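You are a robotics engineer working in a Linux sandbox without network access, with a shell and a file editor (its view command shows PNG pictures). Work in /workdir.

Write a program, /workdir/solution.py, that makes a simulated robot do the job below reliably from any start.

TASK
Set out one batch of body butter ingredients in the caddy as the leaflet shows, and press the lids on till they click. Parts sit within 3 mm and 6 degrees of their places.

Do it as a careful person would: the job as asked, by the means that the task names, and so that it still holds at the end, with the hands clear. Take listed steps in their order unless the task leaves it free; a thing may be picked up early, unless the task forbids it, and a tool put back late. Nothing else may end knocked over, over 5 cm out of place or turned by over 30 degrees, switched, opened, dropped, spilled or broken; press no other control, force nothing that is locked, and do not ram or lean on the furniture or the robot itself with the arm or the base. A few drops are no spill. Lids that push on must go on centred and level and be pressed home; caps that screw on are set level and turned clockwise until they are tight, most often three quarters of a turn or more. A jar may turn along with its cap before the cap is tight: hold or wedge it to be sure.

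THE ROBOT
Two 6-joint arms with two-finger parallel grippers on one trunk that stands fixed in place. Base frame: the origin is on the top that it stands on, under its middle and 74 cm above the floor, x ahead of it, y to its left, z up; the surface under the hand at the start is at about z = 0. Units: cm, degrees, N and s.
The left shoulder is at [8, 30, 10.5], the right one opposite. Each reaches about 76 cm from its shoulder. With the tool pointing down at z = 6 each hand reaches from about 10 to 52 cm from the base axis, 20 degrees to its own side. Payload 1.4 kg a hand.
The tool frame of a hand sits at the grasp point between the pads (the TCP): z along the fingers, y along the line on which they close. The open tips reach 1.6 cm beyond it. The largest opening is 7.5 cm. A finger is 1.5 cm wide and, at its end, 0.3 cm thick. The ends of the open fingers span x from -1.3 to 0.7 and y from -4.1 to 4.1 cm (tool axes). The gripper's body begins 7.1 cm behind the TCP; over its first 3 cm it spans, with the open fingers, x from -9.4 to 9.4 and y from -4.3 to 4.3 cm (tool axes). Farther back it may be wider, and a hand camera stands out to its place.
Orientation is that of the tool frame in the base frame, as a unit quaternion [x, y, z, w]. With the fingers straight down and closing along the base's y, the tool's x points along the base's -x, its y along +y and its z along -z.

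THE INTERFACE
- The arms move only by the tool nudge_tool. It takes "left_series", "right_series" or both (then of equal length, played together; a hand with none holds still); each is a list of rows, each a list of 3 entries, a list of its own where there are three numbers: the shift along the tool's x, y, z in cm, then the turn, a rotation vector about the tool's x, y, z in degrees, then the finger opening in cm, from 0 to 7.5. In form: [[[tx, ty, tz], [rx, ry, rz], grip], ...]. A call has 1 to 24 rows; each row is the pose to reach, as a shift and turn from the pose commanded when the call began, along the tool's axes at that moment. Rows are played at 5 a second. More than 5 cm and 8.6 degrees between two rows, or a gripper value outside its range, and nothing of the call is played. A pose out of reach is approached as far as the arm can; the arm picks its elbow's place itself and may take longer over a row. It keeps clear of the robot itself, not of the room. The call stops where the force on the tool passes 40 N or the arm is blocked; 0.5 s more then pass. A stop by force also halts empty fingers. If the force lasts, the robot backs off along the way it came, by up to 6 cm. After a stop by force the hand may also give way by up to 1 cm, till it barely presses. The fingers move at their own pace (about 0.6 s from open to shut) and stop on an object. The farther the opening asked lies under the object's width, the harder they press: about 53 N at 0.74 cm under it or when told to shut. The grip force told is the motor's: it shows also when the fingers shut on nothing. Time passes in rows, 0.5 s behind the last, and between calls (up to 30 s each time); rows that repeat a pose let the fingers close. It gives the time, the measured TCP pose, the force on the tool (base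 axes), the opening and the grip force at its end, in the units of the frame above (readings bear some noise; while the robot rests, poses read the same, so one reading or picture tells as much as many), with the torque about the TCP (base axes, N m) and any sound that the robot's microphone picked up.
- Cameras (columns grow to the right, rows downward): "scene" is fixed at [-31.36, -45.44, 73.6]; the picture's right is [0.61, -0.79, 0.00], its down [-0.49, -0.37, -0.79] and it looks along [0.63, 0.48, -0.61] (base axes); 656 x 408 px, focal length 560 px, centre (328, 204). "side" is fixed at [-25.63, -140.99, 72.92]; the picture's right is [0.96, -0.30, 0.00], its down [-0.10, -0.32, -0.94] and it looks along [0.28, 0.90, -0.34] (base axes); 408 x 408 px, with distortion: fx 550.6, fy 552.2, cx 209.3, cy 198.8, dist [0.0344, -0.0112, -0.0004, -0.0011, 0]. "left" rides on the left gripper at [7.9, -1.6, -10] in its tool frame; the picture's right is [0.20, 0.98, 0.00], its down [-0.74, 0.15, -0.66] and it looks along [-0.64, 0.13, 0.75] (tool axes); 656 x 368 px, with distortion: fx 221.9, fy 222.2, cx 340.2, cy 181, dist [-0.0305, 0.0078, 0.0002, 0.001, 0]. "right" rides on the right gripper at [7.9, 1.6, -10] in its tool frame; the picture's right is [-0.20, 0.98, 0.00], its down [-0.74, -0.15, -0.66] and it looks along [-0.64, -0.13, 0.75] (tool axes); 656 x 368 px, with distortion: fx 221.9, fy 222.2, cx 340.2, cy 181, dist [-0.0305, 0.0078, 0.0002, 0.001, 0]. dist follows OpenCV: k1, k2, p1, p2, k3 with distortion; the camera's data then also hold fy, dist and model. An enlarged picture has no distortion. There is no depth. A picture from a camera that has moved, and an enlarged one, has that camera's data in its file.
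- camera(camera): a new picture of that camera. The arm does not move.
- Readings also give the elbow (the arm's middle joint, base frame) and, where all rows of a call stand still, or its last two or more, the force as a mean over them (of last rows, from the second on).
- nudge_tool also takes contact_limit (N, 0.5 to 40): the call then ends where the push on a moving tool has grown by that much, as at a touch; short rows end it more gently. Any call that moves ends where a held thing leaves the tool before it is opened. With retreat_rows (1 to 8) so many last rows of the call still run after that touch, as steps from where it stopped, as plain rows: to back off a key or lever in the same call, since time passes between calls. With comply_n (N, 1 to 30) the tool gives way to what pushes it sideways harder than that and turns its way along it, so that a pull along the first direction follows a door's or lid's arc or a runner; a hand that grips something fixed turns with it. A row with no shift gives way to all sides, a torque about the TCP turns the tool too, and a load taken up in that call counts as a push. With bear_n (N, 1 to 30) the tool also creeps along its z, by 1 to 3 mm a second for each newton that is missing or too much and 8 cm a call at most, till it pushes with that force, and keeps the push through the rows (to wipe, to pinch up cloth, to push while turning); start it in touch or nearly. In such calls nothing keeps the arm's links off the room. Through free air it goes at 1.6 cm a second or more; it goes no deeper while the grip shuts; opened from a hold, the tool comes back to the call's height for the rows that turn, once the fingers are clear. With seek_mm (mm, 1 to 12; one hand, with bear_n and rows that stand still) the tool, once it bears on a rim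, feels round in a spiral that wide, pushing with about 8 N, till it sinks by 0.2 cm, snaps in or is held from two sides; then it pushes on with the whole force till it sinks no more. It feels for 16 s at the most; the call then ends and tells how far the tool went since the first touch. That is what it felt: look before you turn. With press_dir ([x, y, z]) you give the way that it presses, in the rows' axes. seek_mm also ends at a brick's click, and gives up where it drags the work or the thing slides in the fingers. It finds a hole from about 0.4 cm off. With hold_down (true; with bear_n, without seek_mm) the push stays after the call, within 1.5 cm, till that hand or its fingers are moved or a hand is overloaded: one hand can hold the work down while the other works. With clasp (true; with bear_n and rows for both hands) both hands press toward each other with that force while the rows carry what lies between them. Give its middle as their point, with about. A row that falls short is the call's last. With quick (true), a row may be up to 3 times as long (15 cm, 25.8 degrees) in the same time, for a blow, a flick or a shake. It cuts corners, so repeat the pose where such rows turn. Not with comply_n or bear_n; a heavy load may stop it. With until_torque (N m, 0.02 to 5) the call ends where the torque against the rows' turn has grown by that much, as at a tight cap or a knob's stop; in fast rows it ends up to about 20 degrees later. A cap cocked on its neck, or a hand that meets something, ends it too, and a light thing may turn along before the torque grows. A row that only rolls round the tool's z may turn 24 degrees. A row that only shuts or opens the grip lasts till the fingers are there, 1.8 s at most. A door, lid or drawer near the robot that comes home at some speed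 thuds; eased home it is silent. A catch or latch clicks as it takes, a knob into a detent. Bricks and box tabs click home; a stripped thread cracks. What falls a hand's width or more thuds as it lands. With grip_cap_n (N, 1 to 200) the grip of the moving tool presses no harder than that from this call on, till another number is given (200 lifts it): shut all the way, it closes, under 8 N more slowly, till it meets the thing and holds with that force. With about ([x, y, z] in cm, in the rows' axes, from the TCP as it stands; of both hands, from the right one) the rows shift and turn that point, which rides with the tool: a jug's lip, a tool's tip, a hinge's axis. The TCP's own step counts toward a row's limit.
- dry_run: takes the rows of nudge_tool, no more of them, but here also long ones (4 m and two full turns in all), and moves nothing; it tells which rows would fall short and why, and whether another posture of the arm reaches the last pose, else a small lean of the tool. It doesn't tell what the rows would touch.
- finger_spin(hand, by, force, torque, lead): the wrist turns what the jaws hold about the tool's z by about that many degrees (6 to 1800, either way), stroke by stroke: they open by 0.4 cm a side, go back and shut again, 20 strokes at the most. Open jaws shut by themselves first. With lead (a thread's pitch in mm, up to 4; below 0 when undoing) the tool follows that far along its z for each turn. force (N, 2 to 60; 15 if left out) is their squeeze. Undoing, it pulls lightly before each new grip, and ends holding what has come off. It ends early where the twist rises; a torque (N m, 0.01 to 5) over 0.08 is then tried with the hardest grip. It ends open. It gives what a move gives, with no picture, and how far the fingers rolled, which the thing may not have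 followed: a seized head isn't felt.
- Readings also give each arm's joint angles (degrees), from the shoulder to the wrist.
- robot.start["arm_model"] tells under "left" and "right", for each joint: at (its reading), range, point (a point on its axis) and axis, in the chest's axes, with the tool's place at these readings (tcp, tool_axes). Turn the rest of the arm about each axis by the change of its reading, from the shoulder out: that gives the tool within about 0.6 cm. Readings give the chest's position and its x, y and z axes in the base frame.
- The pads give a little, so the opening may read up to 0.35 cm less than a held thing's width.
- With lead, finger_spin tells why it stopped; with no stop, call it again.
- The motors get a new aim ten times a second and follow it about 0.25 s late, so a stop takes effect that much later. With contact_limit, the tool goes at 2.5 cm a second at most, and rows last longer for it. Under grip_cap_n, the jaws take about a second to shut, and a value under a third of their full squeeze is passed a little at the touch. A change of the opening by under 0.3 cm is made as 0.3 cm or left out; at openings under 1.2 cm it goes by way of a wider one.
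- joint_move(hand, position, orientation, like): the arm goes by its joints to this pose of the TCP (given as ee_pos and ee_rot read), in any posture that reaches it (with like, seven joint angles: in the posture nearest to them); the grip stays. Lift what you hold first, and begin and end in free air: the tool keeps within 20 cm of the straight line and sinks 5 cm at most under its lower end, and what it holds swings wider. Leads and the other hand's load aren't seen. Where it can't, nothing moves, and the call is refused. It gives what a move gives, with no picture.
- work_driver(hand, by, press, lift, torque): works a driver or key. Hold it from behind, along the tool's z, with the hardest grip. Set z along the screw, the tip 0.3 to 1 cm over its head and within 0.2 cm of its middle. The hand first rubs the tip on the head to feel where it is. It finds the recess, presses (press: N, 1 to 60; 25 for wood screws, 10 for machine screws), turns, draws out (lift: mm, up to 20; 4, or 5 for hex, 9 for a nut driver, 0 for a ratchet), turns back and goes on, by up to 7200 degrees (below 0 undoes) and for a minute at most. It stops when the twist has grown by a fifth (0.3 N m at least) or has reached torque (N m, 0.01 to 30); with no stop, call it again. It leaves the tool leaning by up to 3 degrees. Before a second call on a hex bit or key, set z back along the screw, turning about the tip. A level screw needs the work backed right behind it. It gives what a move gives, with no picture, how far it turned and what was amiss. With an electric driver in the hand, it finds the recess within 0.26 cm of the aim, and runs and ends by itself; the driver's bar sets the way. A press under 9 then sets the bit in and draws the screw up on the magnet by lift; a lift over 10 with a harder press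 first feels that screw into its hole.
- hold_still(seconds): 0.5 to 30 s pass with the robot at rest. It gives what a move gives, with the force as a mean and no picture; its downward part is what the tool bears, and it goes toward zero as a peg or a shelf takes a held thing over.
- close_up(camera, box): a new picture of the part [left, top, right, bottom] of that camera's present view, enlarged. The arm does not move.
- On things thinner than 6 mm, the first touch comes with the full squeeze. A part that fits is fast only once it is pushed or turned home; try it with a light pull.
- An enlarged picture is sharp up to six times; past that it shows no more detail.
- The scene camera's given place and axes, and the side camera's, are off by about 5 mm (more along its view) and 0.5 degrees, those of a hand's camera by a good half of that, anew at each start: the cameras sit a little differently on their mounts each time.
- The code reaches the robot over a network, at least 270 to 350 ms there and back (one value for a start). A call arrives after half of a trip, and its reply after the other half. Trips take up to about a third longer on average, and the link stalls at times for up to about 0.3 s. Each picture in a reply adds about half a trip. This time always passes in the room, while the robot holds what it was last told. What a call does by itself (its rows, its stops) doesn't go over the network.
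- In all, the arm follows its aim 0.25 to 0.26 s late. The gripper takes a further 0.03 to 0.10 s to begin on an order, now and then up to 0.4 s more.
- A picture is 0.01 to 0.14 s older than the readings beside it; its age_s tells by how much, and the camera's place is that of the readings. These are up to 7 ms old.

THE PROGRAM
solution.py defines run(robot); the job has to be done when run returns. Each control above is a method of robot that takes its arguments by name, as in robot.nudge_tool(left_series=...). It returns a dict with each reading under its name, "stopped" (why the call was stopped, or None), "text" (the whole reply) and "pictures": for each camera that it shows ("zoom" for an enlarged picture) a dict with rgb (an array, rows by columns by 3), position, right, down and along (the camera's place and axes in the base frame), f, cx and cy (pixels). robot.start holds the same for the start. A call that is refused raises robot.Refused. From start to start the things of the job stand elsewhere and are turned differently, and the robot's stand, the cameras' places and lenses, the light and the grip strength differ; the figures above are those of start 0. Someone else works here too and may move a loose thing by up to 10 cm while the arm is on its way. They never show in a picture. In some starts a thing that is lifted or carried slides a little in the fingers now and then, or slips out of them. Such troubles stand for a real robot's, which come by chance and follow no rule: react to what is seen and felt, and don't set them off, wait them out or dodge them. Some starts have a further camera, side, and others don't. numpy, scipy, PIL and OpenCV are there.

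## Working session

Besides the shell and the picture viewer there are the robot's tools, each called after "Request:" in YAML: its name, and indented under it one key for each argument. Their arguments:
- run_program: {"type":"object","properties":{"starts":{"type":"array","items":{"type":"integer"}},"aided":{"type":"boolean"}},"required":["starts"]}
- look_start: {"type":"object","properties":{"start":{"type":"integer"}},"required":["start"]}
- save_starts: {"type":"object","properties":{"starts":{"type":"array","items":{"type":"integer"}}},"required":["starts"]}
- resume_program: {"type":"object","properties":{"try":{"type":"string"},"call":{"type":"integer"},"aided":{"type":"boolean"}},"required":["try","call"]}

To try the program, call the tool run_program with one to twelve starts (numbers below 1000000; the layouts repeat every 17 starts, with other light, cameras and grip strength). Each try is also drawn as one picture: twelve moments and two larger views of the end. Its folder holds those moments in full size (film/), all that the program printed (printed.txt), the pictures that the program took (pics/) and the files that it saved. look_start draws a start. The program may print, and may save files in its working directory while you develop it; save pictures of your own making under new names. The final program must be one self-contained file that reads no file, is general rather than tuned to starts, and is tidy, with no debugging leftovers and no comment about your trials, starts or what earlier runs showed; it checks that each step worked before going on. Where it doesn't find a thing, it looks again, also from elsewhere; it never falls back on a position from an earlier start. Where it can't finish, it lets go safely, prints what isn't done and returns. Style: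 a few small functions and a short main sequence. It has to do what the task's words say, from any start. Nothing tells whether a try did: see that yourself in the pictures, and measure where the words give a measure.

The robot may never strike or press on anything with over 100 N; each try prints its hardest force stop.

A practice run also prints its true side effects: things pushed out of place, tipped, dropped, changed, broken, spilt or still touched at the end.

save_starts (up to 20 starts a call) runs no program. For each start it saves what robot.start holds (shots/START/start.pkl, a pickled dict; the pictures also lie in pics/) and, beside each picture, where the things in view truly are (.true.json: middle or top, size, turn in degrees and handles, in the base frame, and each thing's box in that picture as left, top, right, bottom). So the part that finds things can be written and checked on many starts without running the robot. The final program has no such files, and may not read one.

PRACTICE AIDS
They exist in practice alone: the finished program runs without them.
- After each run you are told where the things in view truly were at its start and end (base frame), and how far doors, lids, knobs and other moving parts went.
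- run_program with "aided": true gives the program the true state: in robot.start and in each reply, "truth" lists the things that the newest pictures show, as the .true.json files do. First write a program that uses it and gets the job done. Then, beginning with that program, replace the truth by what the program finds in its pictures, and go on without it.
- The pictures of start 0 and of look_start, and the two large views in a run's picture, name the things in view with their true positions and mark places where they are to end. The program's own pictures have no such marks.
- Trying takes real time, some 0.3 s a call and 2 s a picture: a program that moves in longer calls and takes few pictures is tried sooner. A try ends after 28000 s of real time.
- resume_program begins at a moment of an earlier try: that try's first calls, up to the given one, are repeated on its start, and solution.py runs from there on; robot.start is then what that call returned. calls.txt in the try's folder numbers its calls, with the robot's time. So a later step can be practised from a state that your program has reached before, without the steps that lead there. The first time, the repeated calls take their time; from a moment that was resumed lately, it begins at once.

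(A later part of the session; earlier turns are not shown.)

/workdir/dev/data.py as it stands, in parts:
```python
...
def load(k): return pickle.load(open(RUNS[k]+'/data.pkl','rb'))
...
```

```bash
cd /workdir/dev/src; cat g_plan.py h_survey.py i_skills.py j_main.py
```

```text
RISE = 4.0  # the straight way down to a grasp or a seat
TRAVEL = 10.0  # the height that the hand and its load keep on their way
LEANS = range(-90, 91, 10)
READY = np.radians([0, -15, 105, 76, 90, 0])
RIM = 2.5  # of a seated pot, over the caddy's top
Stance = namedtuple("Stance", "cost tool")
Plan = namedtuple("Plan", "cost arm lean part goal spot")
NO_STANCE, NO_PLAN = Stance(np.inf, None), Plan(np.inf, *[None] * 5)
cost_of = attrgetter("cost")


def slack(arm, T):
    """Degrees that the joints have left at the tool pose T; below zero where it is out of reach."""
    q = np.array([arm.inverse(T), arm.chain.inverse(T)])
    stretch = (q[:, 2].min() + arm.chain.crook) / 2 - 0.1
    return np.degrees(min(stretch, np.min(q - arm.chain.limits[0]), np.min(arm.chain.limits[1] - q)))


def held_at(shape, lean):
    """The part's pose in the tool's axes when the fingers lean by so many degrees to its axis."""
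    R = turn([0, -np.radians(lean), 0]) @ DOWN
    return np.linalg.inv(pose(shape.hold * UP - 0.9 * R[:, 2], R))


def above(tool, rise):
    """The tool so far out in the direction nearest to straight up that runs along the pads."""
    return pose(rise * unit(UP - tool[2, 1] * tool[:3, 1])) @ tool


def gap_at(arm, tool, balls, solids):
    balls = carry_balls(tool, balls)
    return min(clearance(solids, np.vstack([balls, wrist_balls(arm, tool)])), clearance(np.array(arm_solids(arm, tool)), balls) + 0.6)


def stance(arm, held, T, opening, solids, like=None):
    """The best tool pose that has the held part at T, of all turns about its axis."""
    balls, best = hand_balls(arm, opening), NO_STANCE
    for yaw in np.radians(np.arange(0, 360, 10)):
        tool = T @ pose(R=turn(yaw * UP)) @ np.linalg.inv(held)
        spare = -1 if tool[2, 2] > -0.45 or slack(arm, tool) < 2 else min(slack(arm, tool), slack(arm, above(tool, RISE)))
        if spare < 2:
            continue
        q = arm.inverse(tool)
        cost = 6 / spare + q[5] ** 2 * 0.3 + (q[4] - np.pi / 2) ** 2 + 6 * tool[2, 1] ** 2 + 2 * (1 + tool[2, 2])
        cost += 0 if like is None else 6 * np.linalg.norm(turn_of(tool[:3, :3] @ like[:3, :3].T))
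        if cost > best.cost or clearance(solids[:3], carry_balls(tool, balls)) < -0.15:
            continue
        gap = min(gap_at(arm, above(tool, rise), balls, solids[3:]) for rise in (0, RISE / 2, RISE))
        if gap > 0 and cost + 0.5 / (gap + 0.15) < best.cost:
            best = Stance(cost + 0.5 / (gap + 0.15), tool)
    return best


def mouth(goal):
    """How far above its seat a part is when its foot enters the well or meets the pot's rim."""
    return goal.shape.height / 2 + RIM * (goal.shape in (DISC, LID)) - goal.middle[2]


def drop(goal):
    """How far above its seat a part is let go."""
    return mouth(goal) - 0.3 if goal.shape is DISC else 0


def take_stance(room, arm, held, part, like=None):
    return stance(arm, held, part.T, 2 * part.shape.radius + 1.6, room.solids(arm, [part]), like)


def seat_stance(room, arm, held, goal, leaving=None, like=None):
    T = room.caddy @ pose(drop(goal) * UP) @ goal.T
    return stance(arm, held, T, 2 * goal.shape.radius + 1.0, room.solids(arm, [leaving, *room.under(goal)]), like)


def grips(room, part):
    """The ways to take the part, best first; those that have failed before cost more."""
    found, failed = [], [old for old in room.failures if np.linalg.norm(old.part.middle - part.middle) < 2]
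    for arm in (arm for arm in room.arms if np.linalg.norm(part.middle - arm.chain.base) < 66):
        for lean in LEANS:
            cost = take_stance(room, arm, held_at(part.shape, lean), part).cost + 20 * max(0, 0.35 - part.score)
            found.append(Plan(cost + sum(2 + 2 * (old.arm is arm and old.lean == lean) for old in failed), arm, lean, part, None, None))
    return sorted((grip for grip in found if grip.cost < np.inf), key=cost_of)


def direct_plan(room, ways, goal):
    """The best of the ways to take a part that brings it to the goal in that one grip."""
    best = NO_PLAN
    for grip in ways:
        if grip.part.kind == goal.kind and abs(grip.lean) <= goal.shape.lean and grip.cost + 0.5 < best.cost:
            cost = grip.cost + seat_stance(room, grip.arm, held_at(goal.shape, grip.lean), goal, grip.part).cost
            best = min(best, grip._replace(cost=cost, goal=goal), key=cost_of)
    return best


def free_spots(room, part):
    """Poses on the board, roomy and near ones first, in which the part can be let go: upright, or tipped as it is."""
    places = carry(room.board, [(u, v, BOARD_TOP) for u in range(-10, 11, 5) for v in range(-27, 28, 6)])
    others = room.solids(room.arms[0], [part])[2:]
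    gaps = np.array([clearance(others, np.array([(x, y, 2.5, part.shape.radius)])) for x, y, _ in places])
    tilt = np.arccos(part.T[2, 2])
    axes = [UP] + [turn(heading * UP) @ turn([0, tilt, 0]) @ UP for heading in np.radians(np.arange(0, 360, 45)) if tilt > 0.15]
    for k in np.argsort(np.linalg.norm(places - part.middle, axis=1) / 10 - np.minimum(gaps, 6)):
        for axis in axes if gaps[k] > 2.5 else []:
            yield room.grounded(Part(part.kind, standing(places[k], axis)))


def spot_stance(room, arm, held, spot, leaving=None):
    return stance(arm, held, pose(0.4 * UP) @ spot.T, 2 * spot.shape.radius + 1.0, room.solids(arm, [leaving]))


def relay_plan(room, ways, goal):
    """The best way to bring a part to a free spot from which a new grip takes it to the goal."""
    found = []
    for spot in free_spots(room, ways[0].part):
        plan = min((grip._replace(cost=grip.cost + spot_stance(room, grip.arm, held_at(spot.shape, grip.lean), spot, grip.part).cost, spot=spot)
                    for grip in ways[:6]), key=cost_of)
        if plan.cost < np.inf:
            found.append(plan._replace(cost=plan.cost + direct_plan(room, grips(room, room.settled(spot)), goal).cost))
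        if sum(plan.cost < np.inf for plan in found) >= 8:
            break
    return min(found, key=cost_of, default=NO_PLAN)


def next_plan(room, goals):
    """Shares the loose parts out among the goals, and gives the easiest of these moves."""
    ways = [grips(room, part) for part in room.loose if any(part.kind == goal.kind for goal in goals)]
    pairs = [[(direct_plan(room, way, goal), way, goal) for way in ways if way] for goal in goals]
    costs = np.array([[min(plan.cost, 12 + way[0].cost + 99 * (way[0].part.kind != goal.kind)) for plan, way, goal in row] for row in pairs])
    for row, column in sorted(zip(*linear_sum_assignment(costs)), key=lambda at: costs[at]):
        plan, way, goal = pairs[row][column]
        if plan.cost > costs[row, column] < 99:
            plan = min(plan, relay_plan(room, way, goal), key=cost_of)
        if plan.cost < np.inf:
            return plan
    return NO_PLAN


def lifted(arm, q, height):
    """Joints that have the tool so much higher, leaning it outward as far as its reach asks."""
    T = pose(height * UP) @ arm.forward(q)
    for lean in np.radians(np.arange(0, 60, 3)):
        leaning = nudged(T, np.r_[0, 0, 0, lean * np.sin(q[0]), -lean * np.cos(q[0]), 0])
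        if slack(arm, leaning) > 1:
            return arm.inverse(leaning)
    return np.clip(q - [0, height / 45, 0, 0, 0, 0], *arm.chain.limits)


def lowest(tool, balls):
    return (carry(tool, balls[:, :3])[:, 2] - balls[:, 3]).min()


def way_over(arm, q, balls, solids):
    """The least gap and the corners of the roomiest way up and across till the tool is over its pose at q."""
    best = (-np.inf, None)
    for extra in (0, 3, 7):
        first, last = (lifted(arm, end, max(0, TRAVEL + extra - lowest(arm.forward(end), balls))) for end in (arm.q, q))
        drawn_in = np.r_[(first[0] + last[0]) / 2, READY[1:]]
        for corners in ([first, last], [first, drawn_in, last]):
            steps = np.vstack([np.linspace(a, b, 12) for a, b in zip(corners, corners[1:])])
            gap = min(gap_at(arm, arm.forward(step), balls, solids) for step in steps)
            if gap > best[0] + 0.2:
                best = gap, corners
            if best[0] > 1.2:
                return best
    return best
# Joint angles of the left arm from which it sees the bench; the right arm's are mirrored.
LOOKOUTS = np.radians([(10, 15, 78, 82, 90, 0), (40, -20, 113, 78, 90, 0), (0, -20, 113, 78, 90, 0), (-35, 18, 74, 82, 90, 0),
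                       (-50, -20, 113, 78, 90, 0), (-55, -15, 108, 82, 95, 80), (-60, -20, 113, 80, 85, -90), (15, -15, 108, 82, 85, -80)])
PARKED = np.radians([45, -30, 120, 78, 90, 0])


def mirrored(arm, q):
    return q if arm.side == "left" else q * [-1, 1, 1, 1, -1, -1] + [0, 0, 0, 0, np.pi, 0]


def pictures_all_round(arm, scatter=0.0):
    shots = []
    for q in LOOKOUTS:
        arm.follow([mirrored(arm, q) + scatter * RANDOM.uniform(-1, 1, 6) * [1, 0, 0, 0, 1, 3]], grip=OPEN)
        shots.append(arm.snap())
    arm.follow([mirrored(arm, PARKED)])
    return shots


def first_survey(arms):
    """Calibrates both arms against the caddy; gives the room as they see it."""
    shots, sightings, caddy = {}, [], None
    for arm in arms:
        shots[arm] = pictures_all_round(arm)
        balance_colours(arm, [shot[0] for shot in shots[arm]])
        calibrate_camera(arm, [shot[0] for shot in shots[arm]])
        for shot in shots[arm][3:] + shots[arm][:3]:
            view = arm.view(*shot)
            found = find_caddy(view, caddy)
            if found is not None:
                caddy = found
                sightings.append((arm, shot[1], np.linalg.inv(view.T) @ found))
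    caddy, _ = calibrate_arms(arms, sightings, caddy)
    views = [arm.view(*shot) for arm in arms for shot in shots[arm]]
    room = Room(arms, caddy, *find_board_and_leaflet(views))
    room.loose = find_parts(room, views)
    return room


def survey_again(room):
    """Looks for the caddy and the loose parts anew, from somewhat different places."""
    views = [arm.view(*shot) for arm in room.arms for shot in pictures_all_round(arm, 0.06)]
    caddies = [caddy for view in views for caddy in [find_caddy(view, room.caddy)] if caddy is not None]
    if caddies:
        room.caddy = levelled(np.median(caddies, 0))
    room.loose = find_parts(room, views)
class Trouble(Exception):
    """A step has not worked."""


def check(condition, complaint):
    if not condition:
        raise Trouble(complaint)


def distance(a, b):
    return np.linalg.norm(a[:3, 3] - b[:3, 3])


def travel(room, arm, q, grip=None):
    """Goes up and across till the hand is high over its pose at q."""
    balls = hand_balls(arm, OPEN)
    if arm.load:
        balls = np.vstack([balls, carry_balls(arm.load.T, arm.load.balls())])
    check(arm.follow(way_over(arm, q, balls, room.solids(arm))[1], grip=grip), "the arm was stopped on its way")


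def park(room, arm):
    if np.abs(arm.q - mirrored(arm, PARKED)).max() > 0.05:
        travel(room, arm, mirrored(arm, PARKED))


def go_to_look(room, arm, tool, grip=None):
    """Goes to where the hand points at the tool pose from a safe height."""
    check(tool is not None, "there is no room for the hand")
    travel(room, arm, arm.inverse(tool @ pose([0, 0, -8])), grip)


def approach(room, arm, tool, rise):
    """Comes down from above till the hand is so high over the tool pose."""
    check(tool is not None, "there is no room for the hand")
    travel(room, arm, arm.inverse(above(tool, rise)))
    check(lower(arm, above(tool, rise), 2) < 1, "something is in the way")


def lower(arm, tool, pace=0.6, force=10):
    """Goes gently to the tool pose; gives by how much it fell short."""
    if not arm.line(tool, pace, contact_limit=force) and distance(arm.tool, tool) > 0.5:
        arm.line(tool, pace, contact_limit=force)
    return distance(arm.tool, tool)


def rise(arm):
    return arm.line(above(arm.tool, RISE))


def sight(arm, part, spread):
    """The part as an enlarged view shows it near where it is expected."""
    view = arm.look(part.middle, np.hypot(part.shape.radius, part.shape.height / 2) + 0.5 + 1.5 * spread[0])
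    score, T = locate(view, part.shape, part.T, spread)
    return Part(kind_of([view], part.shape, T)[1], T, score)


def holds(arm):
    return arm.load is not None and abs(arm.opening + 0.1 - 2 * arm.load.shape.radius) < 0.4


def see_load(arm):
    """Measures how the load sits between the pads, where it can only slide and swing."""
    check(holds(arm), f"the {arm.load.kind} is not in the hand")
    axis = arm.load.T[:3, 2]
    between = pose(arm.load.middle * [1, 0, 1], turn([0, np.arctan2(axis[0], axis[2]), 0]))
    seen = sight(arm, Part(arm.load.kind, arm.tool @ between), (0.4, 0.06, 0.4, 0.15, 0.02))
    check(seen.score > 0.25, f"the {arm.load.kind} sits oddly in the hand")
    arm.load.T = np.linalg.inv(arm.tool) @ seen.T


def pick(room, arm, part, lean):
    held = held_at(part.shape, lean)
    tool = take_stance(room, arm, held, part).tool
    go_to_look(room, arm, tool, min(OPEN, 2 * part.shape.radius + 1.6))
    seen = sight(arm, part, (0.6, 0.6, 0.4, 0.2, 0.2))
    check(seen.score > 0.35 and seen.kind == part.kind, f"the {part.kind} is not where it was")
    part.T = room.grounded(seen).T
    tool = take_stance(room, arm, held, part, tool).tool
    approach(room, arm, tool, 2.5 + 2 * (part.shape is VIAL) * part.T[2, 2])
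    seen = sight(arm, part, (0.4, 0.4, 0.4, 0.1, 0.1))
    check(seen.score > 0.35, f"the {part.kind} is not where it was")
    tool = pose(seen.middle - part.middle) @ tool
    arm.settle(above(tool, arm.tool[2, 3] - tool[2, 3]), 0.3)
    check(lower(arm, tool) < 0.7, f"the fingers do not get round the {part.kind}")
    arm.settle(tool, 0.2)
    arm.fingers(0, grip_cap_n=part.shape.squeeze)
    arm.load = Part(part.kind, np.linalg.inv(arm.tool) @ seen.T)
    room.loose.remove(part)
    check(holds(arm) and rise(arm), f"the {part.kind} did not come along")
    see_load(arm)


def let_go(arm):
    arm.fingers(min(OPEN, 2 * arm.load.shape.radius + 1.0) if arm.load else arm.grip)
    arm.load = None
    check(rise(arm), "the hand was stopped as it rose")


def set_aside(room, arm, spots):
    """Puts the load down on the first of the spots that the hand can get at."""
    stances = ((spot, spot_stance(room, arm, arm.load.T, spot).tool) for spot in spots)
    spot, tool = next(((spot, tool) for spot, tool in stances if tool is not None), (None, None))
    approach(room, arm, tool, 1.5)
    arm.line(above(tool, -0.7), 0.4, contact_limit=6)
    let_go(arm)
    room.loose.append(room.settled(spot))


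def see_caddy(room, arm):
    """The caddy's pose as the hand's camera shows it now."""
    view = arm.look()
    caddy, share, seen = fit(view, caddy_outline, room.caddy, (0.5, 0.015), (0.8, 0.5, 0.3, 0.15, 0.1))
    if share < 0.8:
        caddy = find_caddy(view, room.caddy)
    check(caddy is not None and seen > 0.1, "the caddy is not where it was")
    room.caddy = levelled(caddy)
    return caddy


def align(room, arm, goal):
    """Brings the load level and just over its way in, by sight; gives the tool pose that has it seated."""
    for _ in range(6):
        seat = see_caddy(room, arm) @ goal.T
        see_load(arm)
        load = np.linalg.inv(seat) @ arm.tool @ arm.load.T
        tool = seat @ np.linalg.inv(standing(load[:3, 3], load[:3, 2])) @ np.linalg.inv(seat) @ arm.tool
        if np.hypot(*load[:2, 3]) < 0.12 and angle(load[:3, 2], UP) < 3:
            break
        arm.settle(pose((mouth(goal) + 0.6) * seat[:3, 2]) @ tool, 0.08)
    check(np.hypot(*load[:2, 3]) < 0.25, f"the {goal.kind} does not come over its place")
    return tool


def insert(room, arm, goal):
    """Lowers the load into its place, starting anew where it catches on the rim."""
    for _ in range(4):
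        tool = align(room, arm, goal)
        end = drop(goal) if goal.shape is DISC else -0.3
        arm.line(pose(end * UP) @ tool, 0.4, contact_limit=8)
        if arm.tool[2, 3] - tool[2, 3] < drop(goal) + 0.4:
            return
        check(arm.line(pose((mouth(goal) + 0.8) * UP) @ tool, 1), "the hand was stopped")
    raise Trouble(f"the {goal.kind} does not go in")


def sits_right(room, arm, goal):
    caddy = see_caddy(room, arm)
    seen = sight(arm, Part(goal.kind, caddy @ goal.T), (0.25, 0.25, 0.25, 0.08, 0.08))
    if goal.shape is DISC:
        pot = room.under(goal)[0]
        found = sight(arm, Part("pot", caddy @ pot.T), (0.15, 0.15, 0.1, 0.01, 0.01))
        pot.middle[:2] = (np.linalg.inv(caddy) @ found.T)[:2, 3]
    if goal.shape is POT:
        goal.middle[:2] = (np.linalg.inv(caddy) @ seen.T)[:2, 3]
    return True


def press(room, arm, lid):
    """Presses on the lid's middle with the shut fingers till it clicks."""
    clicks = arm.clicks
    for _ in range(3):
        top = see_caddy(room, arm) @ lid.T @ pose(LID.height / 2 * UP)
        tool = pose(top[:3, 3], arm.tool[:3, :3]) @ pose([0, 0, -1.6])
        arm.line(above(tool, 1.2), grip=0, grip_cap_n=20)
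        arm.settle(above(tool, 1.2), 0.2)
        arm.line(above(tool, -0.3), 0.4, contact_limit=8)
        arm.bear(30)
        arm.line(above(tool, RISE))
        if arm.clicks > clicks:
            return
    raise Trouble("the lid does not click")


def seat(room, arm, goal):
    clicks = arm.clicks
    goal.middle[:2] = (room.under(goal) + [goal])[0].middle[:2]
    tool = seat_stance(room, arm, arm.load.T, goal).tool
    go_to_look(room, arm, tool)
    see_caddy(room, arm)
    see_load(arm)
    approach(room, arm, seat_stance(room, arm, arm.load.T, goal, like=tool).tool, mouth(goal) - drop(goal) + 1.0)
    insert(room, arm, goal)
    let_go(arm)
    check(sits_right(room, arm, goal), f"the {goal.kind} does not sit right")
    if goal.shape is LID and arm.clicks == clicks:
        press(room, arm, goal)
    room.seated.append(goal)
def leaflet_steps():
    """The leaflet's steps in their order, each with the parts that it seats, in the caddy's axes."""
    def at(kind, u, v, z):
        return Part(kind, pose([u, v, z]))

    wells = (-8.2, 0, 8.2)
    discs = [("beeswax", -8.2, 0), ("shea butter", 0, 0), ("shea butter", 0, 1), ("coconut oil", 8.2, 0), ("coconut oil", 8.2, 1)]
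    return [[at("pot", u, 3.6, 0.6) for u in wells], *([at(kind, u, 3.6, layer * DISC.height - 0.15)] for kind, u, layer in discs),
            [at("lid", u, 3.6, 2.3) for u in wells], [at("lavender", -9.5, -4.2, 2.2), at("tea tree", 9.5, -4.2, 2.2)]]


def move_one(room, goals):
    """Brings a part to one of the goals, or to a spot from which it can get there."""
    plan = next_plan(room, goals)
    check(plan.arm, f"no {goals[0].kind} is in reach")
    room.failures.append(plan)
    park(room, room.other(plan.arm))
    pick(room, plan.arm, plan.part, plan.lean)
    if plan.goal:
        seat(room, plan.arm, plan.goal)
    else:
        set_aside(room, plan.arm, chain([plan.spot], free_spots(room, plan.spot)))
    room.failures.pop()


def clear_hands(room):
    """Puts down what the hands still hold and parks them."""
    for arm in sorted(room.arms, key=lambda arm: -np.abs(arm.q - mirrored(arm, PARKED)).max()):
        with suppress(Trouble):
            if holds(arm):
                set_aside(room, arm, free_spots(room, Part(arm.load.kind, arm.tool @ arm.load.T)))
        with suppress(Trouble):
            if arm.load:
                let_go(arm)
        with suppress(Trouble):
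            park(room, arm)


def run(robot):
    room, steps, troubles = first_survey([Arm(robot, "left"), Arm(robot, "right")]), leaflet_steps(), 0
    for step in steps:
        while troubles < 3 and (goals := [goal for goal in step if goal not in room.seated]):
            try:
                move_one(room, goals)
            except (Trouble, robot.Refused) as trouble:
                print(f"Looking again, as {trouble}.")
                troubles += 1
                clear_hands(room)
                survey_again(room)
    clear_hands(room)
    left = [goal.kind for step in steps for goal in step if goal not in room.seated]
    print("Not in the caddy: " + ", ".join(left) if left else "The batch is set out and the lids are on.")
```

```bash
cd /workdir/dev; cat core.py runlib.py t3.py dry.py dfit.py ed.py tr.sh; ls /workdir /workdir/runs /tmp/k1*
```

```text
import glob,os,pickle,sys,time
os.environ.setdefault('OPENBLAS_NUM_THREADS','1')
for _f in sorted(glob.glob('/workdir/dev/src/*.py')): exec(compile(open(_f).read(),_f,'exec'))
np.set_printoptions(suppress=True,linewidth=220,precision=2)
from sheet import sheet
def camT(p): return pose(p['position'],Rotation.from_matrix(np.array([p['right'],p['down'],p['along']]).T).as_matrix())
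def draw(view,outline,T,im=None,col=(255,0,0),raw=None):
    im=np.clip(np.nan_to_num(view.rgb),0,255).astype(np.uint8).copy() if im is None else im
    P=outline(carry(np.linalg.inv(T),view.T[:3,3]))[0]
    for u in view.project(carry(T,P)):
        if np.abs(u).max()<5000: cv2.circle(im,(int(round(u[0])),int(round(u[1]))),0,col,-1)
    return im
def draw_solids(view,solids,im,col=(255,0,0)):
    for s in solids:
        T=np.linalg.inv(np.vstack([s[:12].reshape(3,4),[0,0,0,1]]));h,r,a,b=s[12:]
        t=np.linspace(0,2*np.pi,33)+.01;ring=np.c_[r*np.cos(t)+a*np.sign(np.cos(t)),r*np.sin(t)+b*np.sign(np.sin(t)),0*t]
        U=[np.clip(view.project(carry(T,ring+[0,0,z])),-3000,3000).astype(np.int32) for z in (0,h)]
        cv2.polylines(im,U,True,col);cv2.polylines(im,[cv2.convexHull(np.vstack(U))],True,col)
    return im
def draw_balls(view,balls,im,col=(0,255,0)):
    for b in balls: cv2.circle(im,tuple(view.project(b[:3]).astype(int)),int(b[3]*view.scale(b[:3])),col)
    return im
def up(p,k,box):
    p=dict(p);x0,y0,x1,y1=box
    p['rgb']=cv2.resize(p['rgb'][y0:y1,x0:x1],None,fx=k,fy=k,interpolation=cv2.INTER_CUBIC);p['f']*=k;p['cx']=(p['cx']-x0+.5)*k-.5;p['cy']=(p['cy']-y0+.5)*k-.5
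    return p
def dataset(n):
    import data,types
    D=data.load(n);cal=pickle.load(open('/workdir/dev/cal.pkl','rb'))[n]
    arms=[Arm(types.SimpleNamespace(start=D['start']),s) for s in('left','right')]
    for A,c in zip(arms,cal['arms']): A.offsets,A.shift,A.camera=c;balance_colours(A,[s for s in D['S'] if s['side']==A.side and s['f']<300])
    V=[]
    for s in D['S']:
        A=arms[s['side']=='right'];v=A.view(s,A.chain.inverse(s['T']),7.5);v.tag=(s['side'][0],s['view']);V.append(v)
    return arms,cal['caddy'],V,data.truth(n)

def draw_part(view,shape,T,im=None,col=(255,0,0)):
    im=np.clip(np.nan_to_num(view.rgb),0,255).astype(np.uint8).copy() if im is None else im
    uv,sh=outlines(view,shape,T[None,:3,3],T[None,:3,2],24)
    for u in uv[0][sh[0]].ravel():
        if abs(u)<5000: cv2.circle(im,(int(round(u.real)),int(round(u.imag))),0,col,-1)
    return im
NAMES={'small glass pot':'pot','pot lid':'lid','beeswax disc':'beeswax','shea butter disc':'shea butter','coconut oil disc':'coconut oil','cocoa butter disc':'cocoa butter','lavender vial':'lavender','tea tree vial':'tea tree','clove vial':'clove'}
def world(n):
    arms,caddy,V,(T,yb)=dataset(n);R=pickle.load(open('/workdir/dev/room.pkl','rb'))
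    return Room(arms,caddy,*R[n]),[v for v in V if v.f<300],[t for t in T if t['name'] in NAMES]
from core import *
def recs(run): 
    d=glob.glob(f'/workdir/runs/{run}*')[0];R=pickle.load(open(d+'/rec.pkl','rb'))
    for r in R:
        r['dir']=d
        for v in r.get('views',[])+([r['view']] if 'view' in r else []):v['dir']=d
    return R
@lru_cache
def picfiles(d): return dict(zip([int(l.split()[0]) for l in open(d+'/calls.txt') if 'close_up' in l],sorted(glob.glob(d+'/pics/*zoom.png'),key=lambda f:int(f.split('/')[-1].split('_')[0]))))
def pic(v): return dict(rgb=cv2.imread(picfiles(v['dir'])[v['n']])[:,:,::-1].copy(),f=v['f'],cx=v['cx'],cy=v['cy'])
def view_of(v,margin=.012):
    V=View(pic(v),v['T'],v['gain'])
    for piece in hand_pieces(v['opening']):V.hide(carry(v['tool'],piece),margin)
    return V
from core import *
K=pickle.load(open('/tmp/k1','rb'))
def pworld(n):
    room,V,T=world(n);room.loose=[]
    for s,k,P in K[n]:
        if s>(.235 if sum(p.kind==k for p in room.loose)<KINDS[k].stock else .35):room.loose.append(room.grounded(Part(k,P,s)))
    for A in room.arms:A.q=mirrored(A,PARKED)
    return room
if __name__=='__main__':
  for n in map(int,sys.argv[1:]):
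    room=pworld(n);t=time.time();o=[]
    for step in leaflet_steps():
      while goals:=[g for g in step if g not in room.seated]:
        p=next_plan(room,goals)
        if p.arm is None:o.append('NONE '+goals[0].kind);break
        A=p.arm;sh=p.part.shape;h=held_at(sh,p.lean);a=take_stance(room,A,h,p.part).tool
        b=(seat_stance(room,A,h,p.goal,p.part) if p.goal else spot_stance(room,A,h,p.spot,p.part)).tool
        room.other(A).q=mirrored(room.other(A),PARKED)
        gaps=[]
        for tool,balls in((a,hand_balls(A,2*sh.radius+1.6)),(b,np.vstack([hand_balls(A,2*sh.radius),carry_balls(h,p.part.balls())]))):
            S=room.solids(A,[p.part]);q=A.inverse(tool@pose([0,0,-8]));g1,c=way_over(A,q,balls,S)
            e1=min(gap_at(A,A.forward(x),balls,S) for x in np.linspace(A.q,c[0],5));A.q=c[-1]
            q=A.inverse(above(tool,RISE));g2,c=way_over(A,q,balls,S)
            e2=min(gap_at(A,A.forward(x),balls,S) for x in np.linspace(c[-1],q,5));gaps+=[e1,g1,g2,e2];A.q=q
        room.loose.remove(p.part)
        if p.goal:room.seated.append(p.goal)
        else:room.loose.append(room.settled(p.spot))
        o.append(f'{p.part.kind[:3]}:{A.side[0]}{p.lean}:{p.cost:.0f}'+(f'>{p.spot.middle.round()}{p.spot.T[:3,2].round(1)}' if p.spot else '')+(f'{np.round(gaps,1)}' if min(gaps)<.3 else ''))
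    print(n,'%.0fs'%(time.time()-t),' '.join(o),flush=True)
from core import *
import types
def make(seed,N):
    rng=np.random.default_rng(seed)
    st=pickle.load(open('/workdir/shots/0/start.pkl','rb'));A,B=[Arm(types.SimpleNamespace(start=st),s) for s in('left','right')]
    parked=B.forward(mirrored(B,PARKED));S=np.array(arm_solids(B,parked)+TRUNK);out=[]
    def gap(T,op):
        b=carry_balls(T,hand_balls(A,op));return min(clearance(S,np.vstack([b,wrist_balls(A,T)])),clearance(np.array(arm_solids(A,T)),b))
    while len(out)<N:
        own=len(out)%3<2;op=rng.choice([3.5,5.2,6.8]);z=rng.choice([rng.uniform(1.3,5),rng.uniform(2,16)])
        if own:
            a=np.radians(rng.uniform(-110,110));d=np.array([np.cos(a),np.sin(a),0]);p=np.array([8,30,z])+d*rng.uniform(13,22);head=a
            v=-unit(d+rng.normal(size=3)*[.3,.3,.1])
        else:
            p=np.array([rng.uniform(12,26),rng.uniform(-28,10),z]);head=np.arctan2(p[1]-30,p[0]-8);v=unit(np.array([-1,0,0])+rng.normal(size=3)*[.3,.6,.1])
        R=turn((head+np.radians(rng.uniform(-120,120)))*UP)@turn([np.radians(rng.normal()*6),0,0])@turn([0,-np.radians(rng.uniform(-45,25) if own else rng.uniform(-40,55)),0])@DOWN
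        Ts=[pose(p+v*s,R) for s in np.arange(0,15,1.)]
        if slack(A,Ts[0])<2 or gap(Ts[0],op)<3:continue
        g=[gap(T,op) for T in Ts];k=next((i for i,x in enumerate(g) if x<-2.2),None)
        if k is None or min(slack(A,T) for T in Ts[:k+1])<1 or Ts[k][2,3]<1:continue
        j=max(i for i in range(k) if g[i]>=3)
        q=A.inverse(Ts[0]);q0=A.inverse(pose([32,30,12],DOWN));mid=np.r_[q[0],q0[1:]]
        way=[A.forward(x) for x in (*np.linspace(q0,mid,4)[1:],*np.linspace(mid,q,4)[1:])]+[Ts[j],Ts[k]]
        out.append((way,op))
    return out
if __name__=='__main__':
    for s in map(int,sys.argv[1:]):pickle.dump(make(s,450),open(f'/workdir/dev/dry{s}.pkl','wb'))
from core import *
import types,re,collections
st=pickle.load(open('/workdir/shots/0/start.pkl','rb'));A,B=[Arm(types.SimpleNamespace(start=st),s) for s in('left','right')]
D=[];C=collections.Counter()
for f in sorted(glob.glob('/workdir/runs/017*/data.pkl')):
    m,qB,L=pickle.load(open(f,'rb'))
    for i,(way,op,t) in enumerate(L):
        r=re.findall(r'row (\d+): ([^;]*); short by ([\d.]+) cm and ([\d.]+)',t)
        if not r:C[t[:30]]+=1;D.append((way[-1],op,'free',i%3<2));continue
        row,why,s,a=r[0];C[row,why]+=1
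        if int(row)==8 and 'meet' in why:
            d=unit(way[-2][:3,3]-way[-1][:3,3]);D.append((pose(d*float(s))@way[-1],op,why,i%3<2))
parked=B.forward(qB)
if __name__=='__main__':
    print(C)
    S=np.array(arm_solids(B,parked)+TRUNK);G=collections.defaultdict(list)
    for T,op,why,own in D:
        b=carry_balls(T,hand_balls(A,op));w=np.vstack([b,wrist_balls(A,T)])
        g=[clearance(x[None],b) for x in arm_solids(A,T)]+[clearance(x[None],w) for x in S];k=int(np.argmin(g))
        sol=(arm_solids(A,T)+list(S))[k];bi=int(np.argmin([clearance(sol[None],x[None]) for x in (b if k<3 else w)]))
        part='finger' if bi<56 else 'body' if bi<65 else 'cyl' if bi<68 else 'bracket' if bi<70 else 'cam' if bi==70 else 'wrist'
        G[why[-9:],k,part].append(g[k])
    for k in sorted(G):print(k,len(G[k]),np.percentile(G[k],[0,10,50,90,100]))
def sub(f,a,b):
    f='/workdir/dev/src/'+f if '/' not in f else f
    s=open(f).read();assert s.count(a)==1,(f,s.count(a),a);open(f,'w').write(s.replace(a,b))
#!/bin/bash
# usage: tr.sh run-glob [lines before]
for d in /workdir/runs/$1*; do echo "== $(basename $d) $(tail -1 $d/log.txt)"; grep -B${2:-3} -E 'TROUBLE|Traceback' $d/log.txt | grep -v '^--' | cut -c1-${3:-230}; done
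/tmp/k1

/workdir:
dev
pics
runs
shots
solution.py
start0
v

/workdir/runs:
002_start0
003_start0
004_start0
004_start17
005_start15
006_start0
007_start0
009_start106
010_start119
010_start120
010_start121
010_start122
010_start123
010_start124
010_start125
010_start126
010_start127
010_start128
010_start129
010_start130
011_start131
011_start132
011_start133
011_start134
011_start135
012_start1
012_start18
013_start9
014_start17
015_start136
016_start137
016_start138
016_start139
016_start140
016_start142
016_start146
016_start150
016_start151
017_start153
017_start154
017_start155
017_start156
```

```bash
cd /workdir; ls v | tail -30; ls runs/016_start140 runs/016_start140/film | head -40
```

```text
a.png
b.png
m0.png
m1.png
m2.png
r1.png
r36.png
runs/016_start140:
calls.txt
film
film.png
log.txt
pics
printed.txt
rec.pkl
solution.py

runs/016_start140/film:
00_0s.png
01_26s.png
02_70s.png
03_106s.png
04_135s.png
05_197s.png
06_255s.png
07_353s.png
08_455s.png
09_562s.png
10_778s.png
11_831s.png
```

View /workdir/start0/pics/000_scene.png

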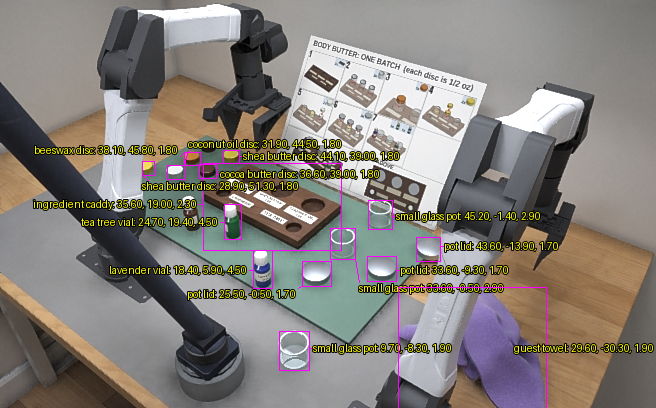

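```bash
cd /workdir/dev; python dfit.py; python - <<'E'
import pickle,glob
f=sorted(glob.glob('/workdir/runs/017*/data.pkl'))[0]
m,qB,L=pickle.load(open(f,'rb'));print(m,qB)
for l in L[:4]:print(l[2][:400])
E
```

```text
Counter({('8', "the arm would meet the robot's body"): 1491, ('8', 'the arm would meet the other arm'): 122, ('7', "the arm would meet the robot's body"): 94, ('6', "the arm would meet the robot's body"): 45, ('6', 'joint 6 at its end (1 is at the shoulder)'): 24, ('3', "the arm would meet the robot's body"): 9, 'every row is in reach': 8, ('4', "the arm would meet the robot's body"): 2, ('6', 'joint 4, 6 at its end (1 is at the shoulder)'): 1, ('5', "the arm would meet the robot's body"): 1, ('8', 'joint 1 at its end (1 is at the shoulder)'): 1, ('6', 'joint 4 at its end (1 is at the shoulder)'): 1, ('5', 'joint 6 at its end (1 is at the shoulder)'): 1})
('free', 7, 'cam') 5 [-2.3  -2.29 -2.27 -2.21 -2.2 ]
('free', 7, 'wrist') 1 [-2.34 -2.34 -2.34 -2.34 -2.34]
('free', 8, 'wrist') 2 [-2.62 -2.6  -2.52 -2.44 -2.42]
("ot's body", 0, 'cam') 1 [0.34 0.34 0.34 0.34 0.34]
("ot's body", 0, 'finger') 6 [-0.26 -0.19  0.    1.12  1.68]
("ot's body", 1, 'cam') 467 [-1.65 -0.85  0.11  1.85  3.74]
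("ot's body", 2, 'body') 103 [-0.41  0.44  1.54  3.25  4.  ]
("ot's body", 2, 'bracket') 30 [-1.3  -1.01 -0.45  0.8   1.04]
("ot's body", 2, 'cam') 208 [-2.04 -1.45 -0.07  1.13  3.37]
("ot's body", 2, 'cyl') 2 [-0.4  -0.32 -0.01  0.31  0.39]
("ot's body", 2, 'finger') 257 [-0.5   0.05  0.98  2.97  3.95]
("ot's body", 3, 'finger') 1 [3.51 3.51 3.51 3.51 3.51]
("ot's body", 4, 'cam') 2 [0.46 0.61 1.17 1.74 1.88]
("ot's body", 4, 'finger') 8 [-0.5  -0.45  0.71  2.75  3.21]
("ot's body", 4, 'wrist') 46 [-1.26 -0.43  1.78  2.98  3.3 ]
("ot's body", 5, 'finger') 16 [0.4  0.95 2.13 2.78 3.22]
("ot's body", 6, 'body') 9 [-0.58 -0.49  0.18  1.57  1.84]
("ot's body", 6, 'cam') 33 [-1.53 -0.89 -0.47  0.01  0.4 ]
("ot's body", 6, 'finger') 32 [-0.3  -0.25  0.37  1.26  1.82]
("ot's body", 6, 'wrist') 1 [-1.25 -1.25 -1.25 -1.25 -1.25]
("ot's body", 7, 'body') 38 [-1.65 -1.36 -0.58  0.89  1.76]
("ot's body", 7, 'cam') 71 [-2.25 -1.98 -1.41 -0.81  2.18]
("ot's body", 7, 'cyl') 3 [-0.18 -0.18 -0.15 -0.1  -0.09]
("ot's body", 7, 'finger') 37 [-0.5  -0.5  -0.14  0.37  0.61]
("ot's body", 7, 'wrist') 6 [-2.39 -1.7   0.58  2.31  2.56]
("ot's body", 8, 'body') 9 [-1.12 -0.86 -0.56 -0.41 -0.26]
("ot's body", 8, 'bracket') 1 [-1.58 -1.58 -1.58 -1.58 -1.58]
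("ot's body", 8, 'cam') 76 [-1.99 -1.4  -0.71 -0.46 -0.3 ]
("ot's body", 8, 'cyl') 2 [-0.48 -0.46 -0.36 -0.26 -0.24]
("ot's body", 8, 'finger') 5 [-0.5  -0.5  -0.5  -0.42 -0.37]
("ot's body", 8, 'wrist') 21 [-2.11 -1.94 -1.38 -0.64  0.63]
('other arm', 3, 'finger') 1 [2.03 2.03 2.03 2.03 2.03]
('other arm', 4, 'body') 2 [-1.03 -0.81  0.06  0.92  1.14]
('other arm', 4, 'cam') 2 [-0.79 -0.76 -0.67 -0.57 -0.54]
('other arm', 4, 'finger') 13 [-0.5  -0.46  0.18  0.81  1.52]
('other arm', 4, 'wrist') 89 [-2.2  -1.76 -1.28  0.94  2.51]
('other arm', 5, 'cam') 2 [-0.95 -0.9  -0.7  -0.5  -0.45]
('other arm', 5, 'finger') 13 [-0.36 -0.24  0.44  1.43  2.01]
{'left': {'at': [0.48, 25.44, 0.0, 74.58, 80.58, 89.68, 0.55], 'range': [[-148.0, 173.0], [-88.0, 118.0], [0.0, 0.0], [2.0, 175.0], [-88.0, 88.0], [2.0, 178.0], [-118.0, 118.0]], 'point': [[6.0, 30.0, -4.09], [8.0, 29.98, 0.0], [8.0, 29.98, 0.0], [19.34, 29.88, 23.84], [44.51, 29.67, 25.49], [48.38, 29.64, 18.05], [44.39, 29.66, 14.56]], 'axis': [[0.0, 0.0, -1.0], [0.0084, 1.0, 0.0], [0.0, 0.0, 0.0], [0.0084, 1.0, 0.0], [0.0084, 1.0, 0.0], [0.9999, -0.0084, -0.0106], [0.0106, 0.0056, 0.9999]], 'slides': [False, False, False, False, False, False, False], 'tcp': [39.86, 29.58, 1.51], 'tool_axes': [[-0.9999, -0.0012, 0.0106], [-0.0012, 1.0, -0.0056], [-0.0106, -0.0056, -0.9999]]}, 'right': {'at': [0.48, 26.3, 0.0, 73.4, 82.02, 89.78, 0.85], 'range': [[-148.0, 173.0], [-88.0, 118.0], [0.0, 0.0], [2.0, 175.0], [-88.0, 88.0], [2.0, 178.0], [-118.0, 118.0]], 'point': [[6.0, -30.0, -4.09], [8.0, -29.98, 0.0], [8.0, -29.98, 0.0], [19.7, -29.88, 23.67], [44.86, -29.68, 25.46], [48.58, -29.65, 17.94], [44.53, -29.67, 14.53]], 'axis': [[0.0, 0.0, 1.0], [-0.0083, 1.0, 0.0], [0.0, 0.0, 0.0], [-0.0083, 1.0, 0.0], [-0.0083, 1.0, 0.0], [-0.9995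, -0.0083, 0.03], [-0.0301, 0.0036, -0.9995]], 'slides': [False, False, False, False, False, False, False], 'tcp': [39.74, -29.59, 1.57], 'tool_axes': [[-0.9995, 0.0065, 0.0301], [0.0066, 1.0, 0.0034], [-0.0301, 0.0036, -0.9995]]}} [-0.78944073 -0.52996375  2.09826841  1.359493    1.55849373  0.00659325]
left hand would fall short: row 8 (row 8: the arm would meet the robot's body; short by 9.7 cm and 0.0 degrees; no clear posture reaches the last pose from here)
left hand would fall short: row 8 (row 8: the arm would meet the robot's body; short by 8.4 cm and 0.0 degrees; no clear posture reaches the last pose from here)
left hand would fall short: row 8 (row 8: the arm would meet the robot's body; short by 7.5 cm and 0.0 degrees; no clear posture reaches the last pose from here)
left hand would fall short: row 8 (row 8: the arm would meet the robot's body; short by 1.6 cm and 0.0 degrees; no clear posture reaches the last pose from here; it does with the tool turned by [14.0, 6.0, 1.0] degrees about the base axes)
```

```bash
cd /workdir/dev; grep -n -E "PLAN lid" -A32 runs_dummy 2>/dev/null; grep -E "PLAN lid" -A40 /workdir/runs/016_start138/log.txt | cut -c1-210 | head -90
```

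```text
(no output)
```

```bash
cd /workdir/runs; for d in 016_*; do echo $d $(grep -c "PLAN lid" $d/log.txt) $(grep -c TROUBLE $d/log.txt); done; grep -E "PLAN lid" -A46 016_start137/log.txt | cut -c1-190 | head -70
```

```text
016_start137 3 2
016_start138 0 3
016_start139 0 3
016_start140 3 3
016_start142 4 3
016_start146 0 3
016_start150 3 3
016_start151 0 3
[399 661s] PLAN lid [ 39.42 -31.25   1.76] right lean 20 cost 1.0 -> [0.  3.6 2.3]
[401 666s]    sight/pick lid 0.64 [ 39.37 -31.16   1.53] moved [-0.05  0.09 -0.23] 3deg err [ 0.07 -0.06 -0.17] tilt 0/0
[403 671s]   lower done [ 39.05 -31.28   5.54] open 6.82 0.14491460937181366
[404 671s]    sight/pick lid 0.69 [ 39.36 -31.21   1.52] moved [-0.01 -0.05 -0.14] 0deg err [ 0.06 -0.11 -0.18] tilt 0/0
[405 674s]   lower done [ 39.04 -31.16   2.98] open 6.82 0.11869329371349638
[408 677s]    sight/see_load lid 0.51 [ 39.6  -31.08   5.49] moved [ 0.11 -0.01 -0.07] 1deg err [ 0.2   0.02 -0.21] tilt 1/0
[408 677s]   pick done [ 39.18 -31.05   6.89] open 5.15 
[410 681s]    caddy share 1.00 seen 0.68 [35.75 -0.84  3.59] yaw -90.0 tilt 0.6
[411 681s]    sight/see_load lid 0.57 [37.76 -2.81 13.79] moved [-0.01 -0.05  0.02] 0deg err [ 0.06  0.09 -0.01] tilt 0/1
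[413 686s]   lower done [39.07 -0.97  9.17] open 5.15 0.15797463130215528
[414 686s]    caddy share 0.96 seen 0.67 [35.7  -0.76  3.64] yaw -89.9 tilt 0.6
[415 686s]    sight/see_load lid 0.56 [39.34 -0.69  7.78] moved [ 0.03  0.01 -0.01] 0deg err [0.04 0.21 0.08] tilt 0/1
[415 686s]   align done [39.07 -0.97  9.17] open 5.15 
[416 690s]   insert done [39.12 -0.89  7.61] open 5.15 
[418 693s]   let_go done [39.07 -0.86 11.23] open 6.25 
[419 693s]    caddy share 0.98 seen 0.62 [35.76 -0.8   3.58] yaw -90.0 tilt 0.5
[420 693s]    sight/sits_right lid 0.83 [39.22 -0.81  5.99] moved [-0.07 -0.07  0.12] 0deg err [0.12 0.09 0.09] tilt 1/0
[421 693s]    caddy share 0.98 seen 0.62 [35.76 -0.8   3.58] yaw -90.0 tilt 0.5
[425 703s]   ! nudge_tool {'bear_n': 30, 'press_dir': [0.35398156183719426, -0.004851021075141469, 0.9352398202994936]} stopped:  ['heard: snap'] [-5.7, -5.9, 23.5] [38.89, -1.62, 7.7] 0.0
[426 704s]   press done [39.2  -1.1   8.27] open 0.0 
[426 704s] PLAN lid [ 24.57 -31.41   1.71] right lean 10 cost 1.2 -> [8.2 3.6 2.3]
[428 709s]    sight/pick lid 0.56 [ 24.46 -31.39   1.56] moved [-0.12  0.03 -0.14] 0deg err [-0.04 -0.19 -0.14] tilt 1/0
[430 714s]   lower done [ 24.35 -31.16   5.48] open 6.78 0.11749688914964626
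[431 714s]    sight/pick lid 0.61 [ 24.48 -31.2    1.54] moved [ 0.02  0.18 -0.14] 1deg err [-0.02 -0.   -0.16] tilt 0/0
[432 717s]   lower done [ 24.36 -31.11   2.74] open 6.75 0.18781969083374778
[435 720s]    sight/see_load lid 0.60 [ 24.55 -31.09   5.38] moved [-0.01 -0.04 -0.08] 1deg err [-0.05  0.01 -0.22] tilt 1/0
[435 720s]   pick done [ 24.41 -30.89   6.64] open 5.13 
[437 725s]    caddy share 1.00 seen 1.00 [35.67 -0.89  3.52] yaw -89.9 tilt 0.4
[438 725s]    sight/see_load lid 0.53 [ 38.19 -10.05  13.84] moved [ 0.04 -0.03  0.  ] 0deg err [ 0.09  0.05 -0.06] tilt 0/1
[440 731s]   lower done [38.97 -9.36  8.7 ] open 5.13 0.23025342021048065
[441 731s]    caddy share 1.00 seen 1.00 [35.74 -0.93  3.59] yaw -89.9 tilt 0.5
[442 731s]    sight/see_load lid 0.62 [39.15 -9.21  7.43] moved [ 0.03 -0.03  0.01] 0deg err [ 0.15 -0.01  0.03] tilt 0/1
[442 731s]   align done [38.97 -9.36  8.7 ] open 5.13 
[443 734s]   insert done [39.11 -9.4   7.09] open 5.13 
[445 737s]   let_go done [39.23 -9.41 10.77] open 6.23 
[446 737s]    caddy share 1.00 seen 1.00 [35.81 -0.99  3.51] yaw -90.2 tilt 0.4
[447 737s]    sight/sits_right lid 0.86 [39.21 -9.28  5.89] moved [-0.03 -0.    0.15] 0deg err [ 0.11 -0.08 -0.01] tilt 0/0
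[448 737s]    caddy share 1.00 seen 1.00 [35.81 -0.99  3.5 ] yaw -90.2 tilt 0.4
[451 745s]   ! nudge_tool {'bear_n': 30, 'press_dir': [0.1845014099499374, -0.0037960998808916585, 0.9828249179544541]} stopped:  ['heard: snap'] [-3.4, -1.9, 24.1] [39.18, -9.95, 7.73] 0.09
[452 747s]   press done [39.44 -9.42  8.18] open 0.09 
[452 747s] PLAN lid [ 49.24 -31.17   1.52] right lean 40 cost 1.5 -> [-8.2  3.6  2.3]
[454 749s]    sight/pick lid 0.75 [ 49.07 -31.02   1.49] moved [-0.16  0.15 -0.03] 0deg err [ 0.07 -0.02 -0.01] tilt 21/21
[456 755s]   lower done [ 49.26 -31.11   5.45] open 6.82 0.33743155545537273
[457 755s]    sight/pick lid 0.72 [ 49.07 -30.98   1.48] moved [ 0.    0.04 -0.04] 0deg err [ 0.07  0.02 -0.02] tilt 20/21
[459 759s]   lower done [ 49.03 -31.16   2.65] open 6.82 0.1806527550797871
[462 763s]    sight/see_load lid 0.42 [ 49.2  -31.15   5.09] moved [ 0.1   0.02 -0.02] 1deg err [ 0.1  -0.05 -0.11] tilt 21/22
[462 763s]   pick done [ 49.05 -31.26   6.23] open 5.15 
[464 767s]    caddy share 1.00 seen 0.37 [35.8  -0.7   3.68] yaw -90.3 tilt 0.5
[465 767s]    sight/see_load lid 0.46 [36.99  2.89 12.52] moved [ 0.04  0.02 -0.01] 0deg err [0.19 0.29 0.12] tilt 1/2
[467 773s]   lower done [38.99  7.02  8.67] open 5.15 0.18317098521588387
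[468 773s]    caddy share 1.00 seen 0.31 [35.7  -0.68  3.69] yaw -90.3 tilt 0.6
[469 773s]    sight/see_load lid 0.43 [39.23  7.4   7.68] moved [-0.05 -0.1   0.03] 1deg err [0.03 0.2  0.28] tilt 0/2
[473 777s]    caddy share 1.00 seen 0.30 [35.71 -0.64  3.72] yaw -90.3 tilt 0.7
[474 777s]    sight/see_load lid 0.43 [39.42  7.84  7.4 ] moved [ 0.06  0.09 -0.02] 1deg err [0.12 0.34 0.3 ] tilt 1/1
[476 780s]    caddy share 0.96 seen 0.30 [35.88 -0.74  3.7 ] yaw -90.4 tilt 0.8
[477 780s]    sight/see_load lid 0.43 [39.4   7.62  7.58] moved [-0.01 -0.09  0.02] 1deg err [0.2  0.12 0.28] tilt 1/2
[480 783s]    caddy share 0.96 seen 0.30 [35.77 -0.68  3.68] yaw -90.3 tilt 0.8
[481 783s]    sight/see_load lid 0.43 [39.5  7.5  7.5] moved [ 0.   -0.05  0.01] 0deg err [0.1 0.2 0.3] tilt 1/1
[483 785s]    caddy share 0.98 seen 0.30 [35.7  -0.59  3.67] yaw -90.1 tilt 0.7
[484 785s]    sight/see_load lid 0.41 [39.42  7.63  7.47] moved [ 0.06  0.   -0.01] 0deg err [0.02 0.33 0.27] tilt 1/1
[484 785s]   align done [39.14  7.23  8.45] open 5.15 
[487 790s]    caddy share 1.00 seen 0.34 [35.69 -0.66  3.72] yaw -90.3 tilt 0.6
[488 790s]    sight/see_load lid 0.39 [39.09  7.53  7.18] moved [ 0.01 -0.01 -0.01] 1deg err [0.09 0.23 0.28] tilt 1/3
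[492 795s]    caddy share 0.98 seen 0.30 [35.74 -0.66  3.7 ] yaw -90.3 tilt 0.7
[493 795s]    sight/see_load lid 0.42 [39.35  7.65  7.62] moved [ 0.03  0.08 -0.01] 1deg err [0.05 0.35 0.22] tilt 1/1
[493 795s]   align done [39.06  7.14  8.61] open 5.15 
[496 799s]    caddy share 0.96 seen 0.30 [35.82 -0.66  3.64] yaw -90.4 tilt 0.8
[497 799s]    sight/see_load lid 0.44 [39.51  7.75  7.52] moved [-0.01  0.01  0.  ] 1deg err [0.21 0.25 0.22] tilt 1/2
[501 804s]    caddy share 1.00 seen 0.32 [35.85 -0.74  3.71] yaw -90.5 tilt 0.7
[502 804s]    sight/see_load lid 0.44 [39.43  7.51  7.49] moved [-0.01 -0.09  0.01] 0deg err [0.23 0.11 0.29] tilt 1/2
```

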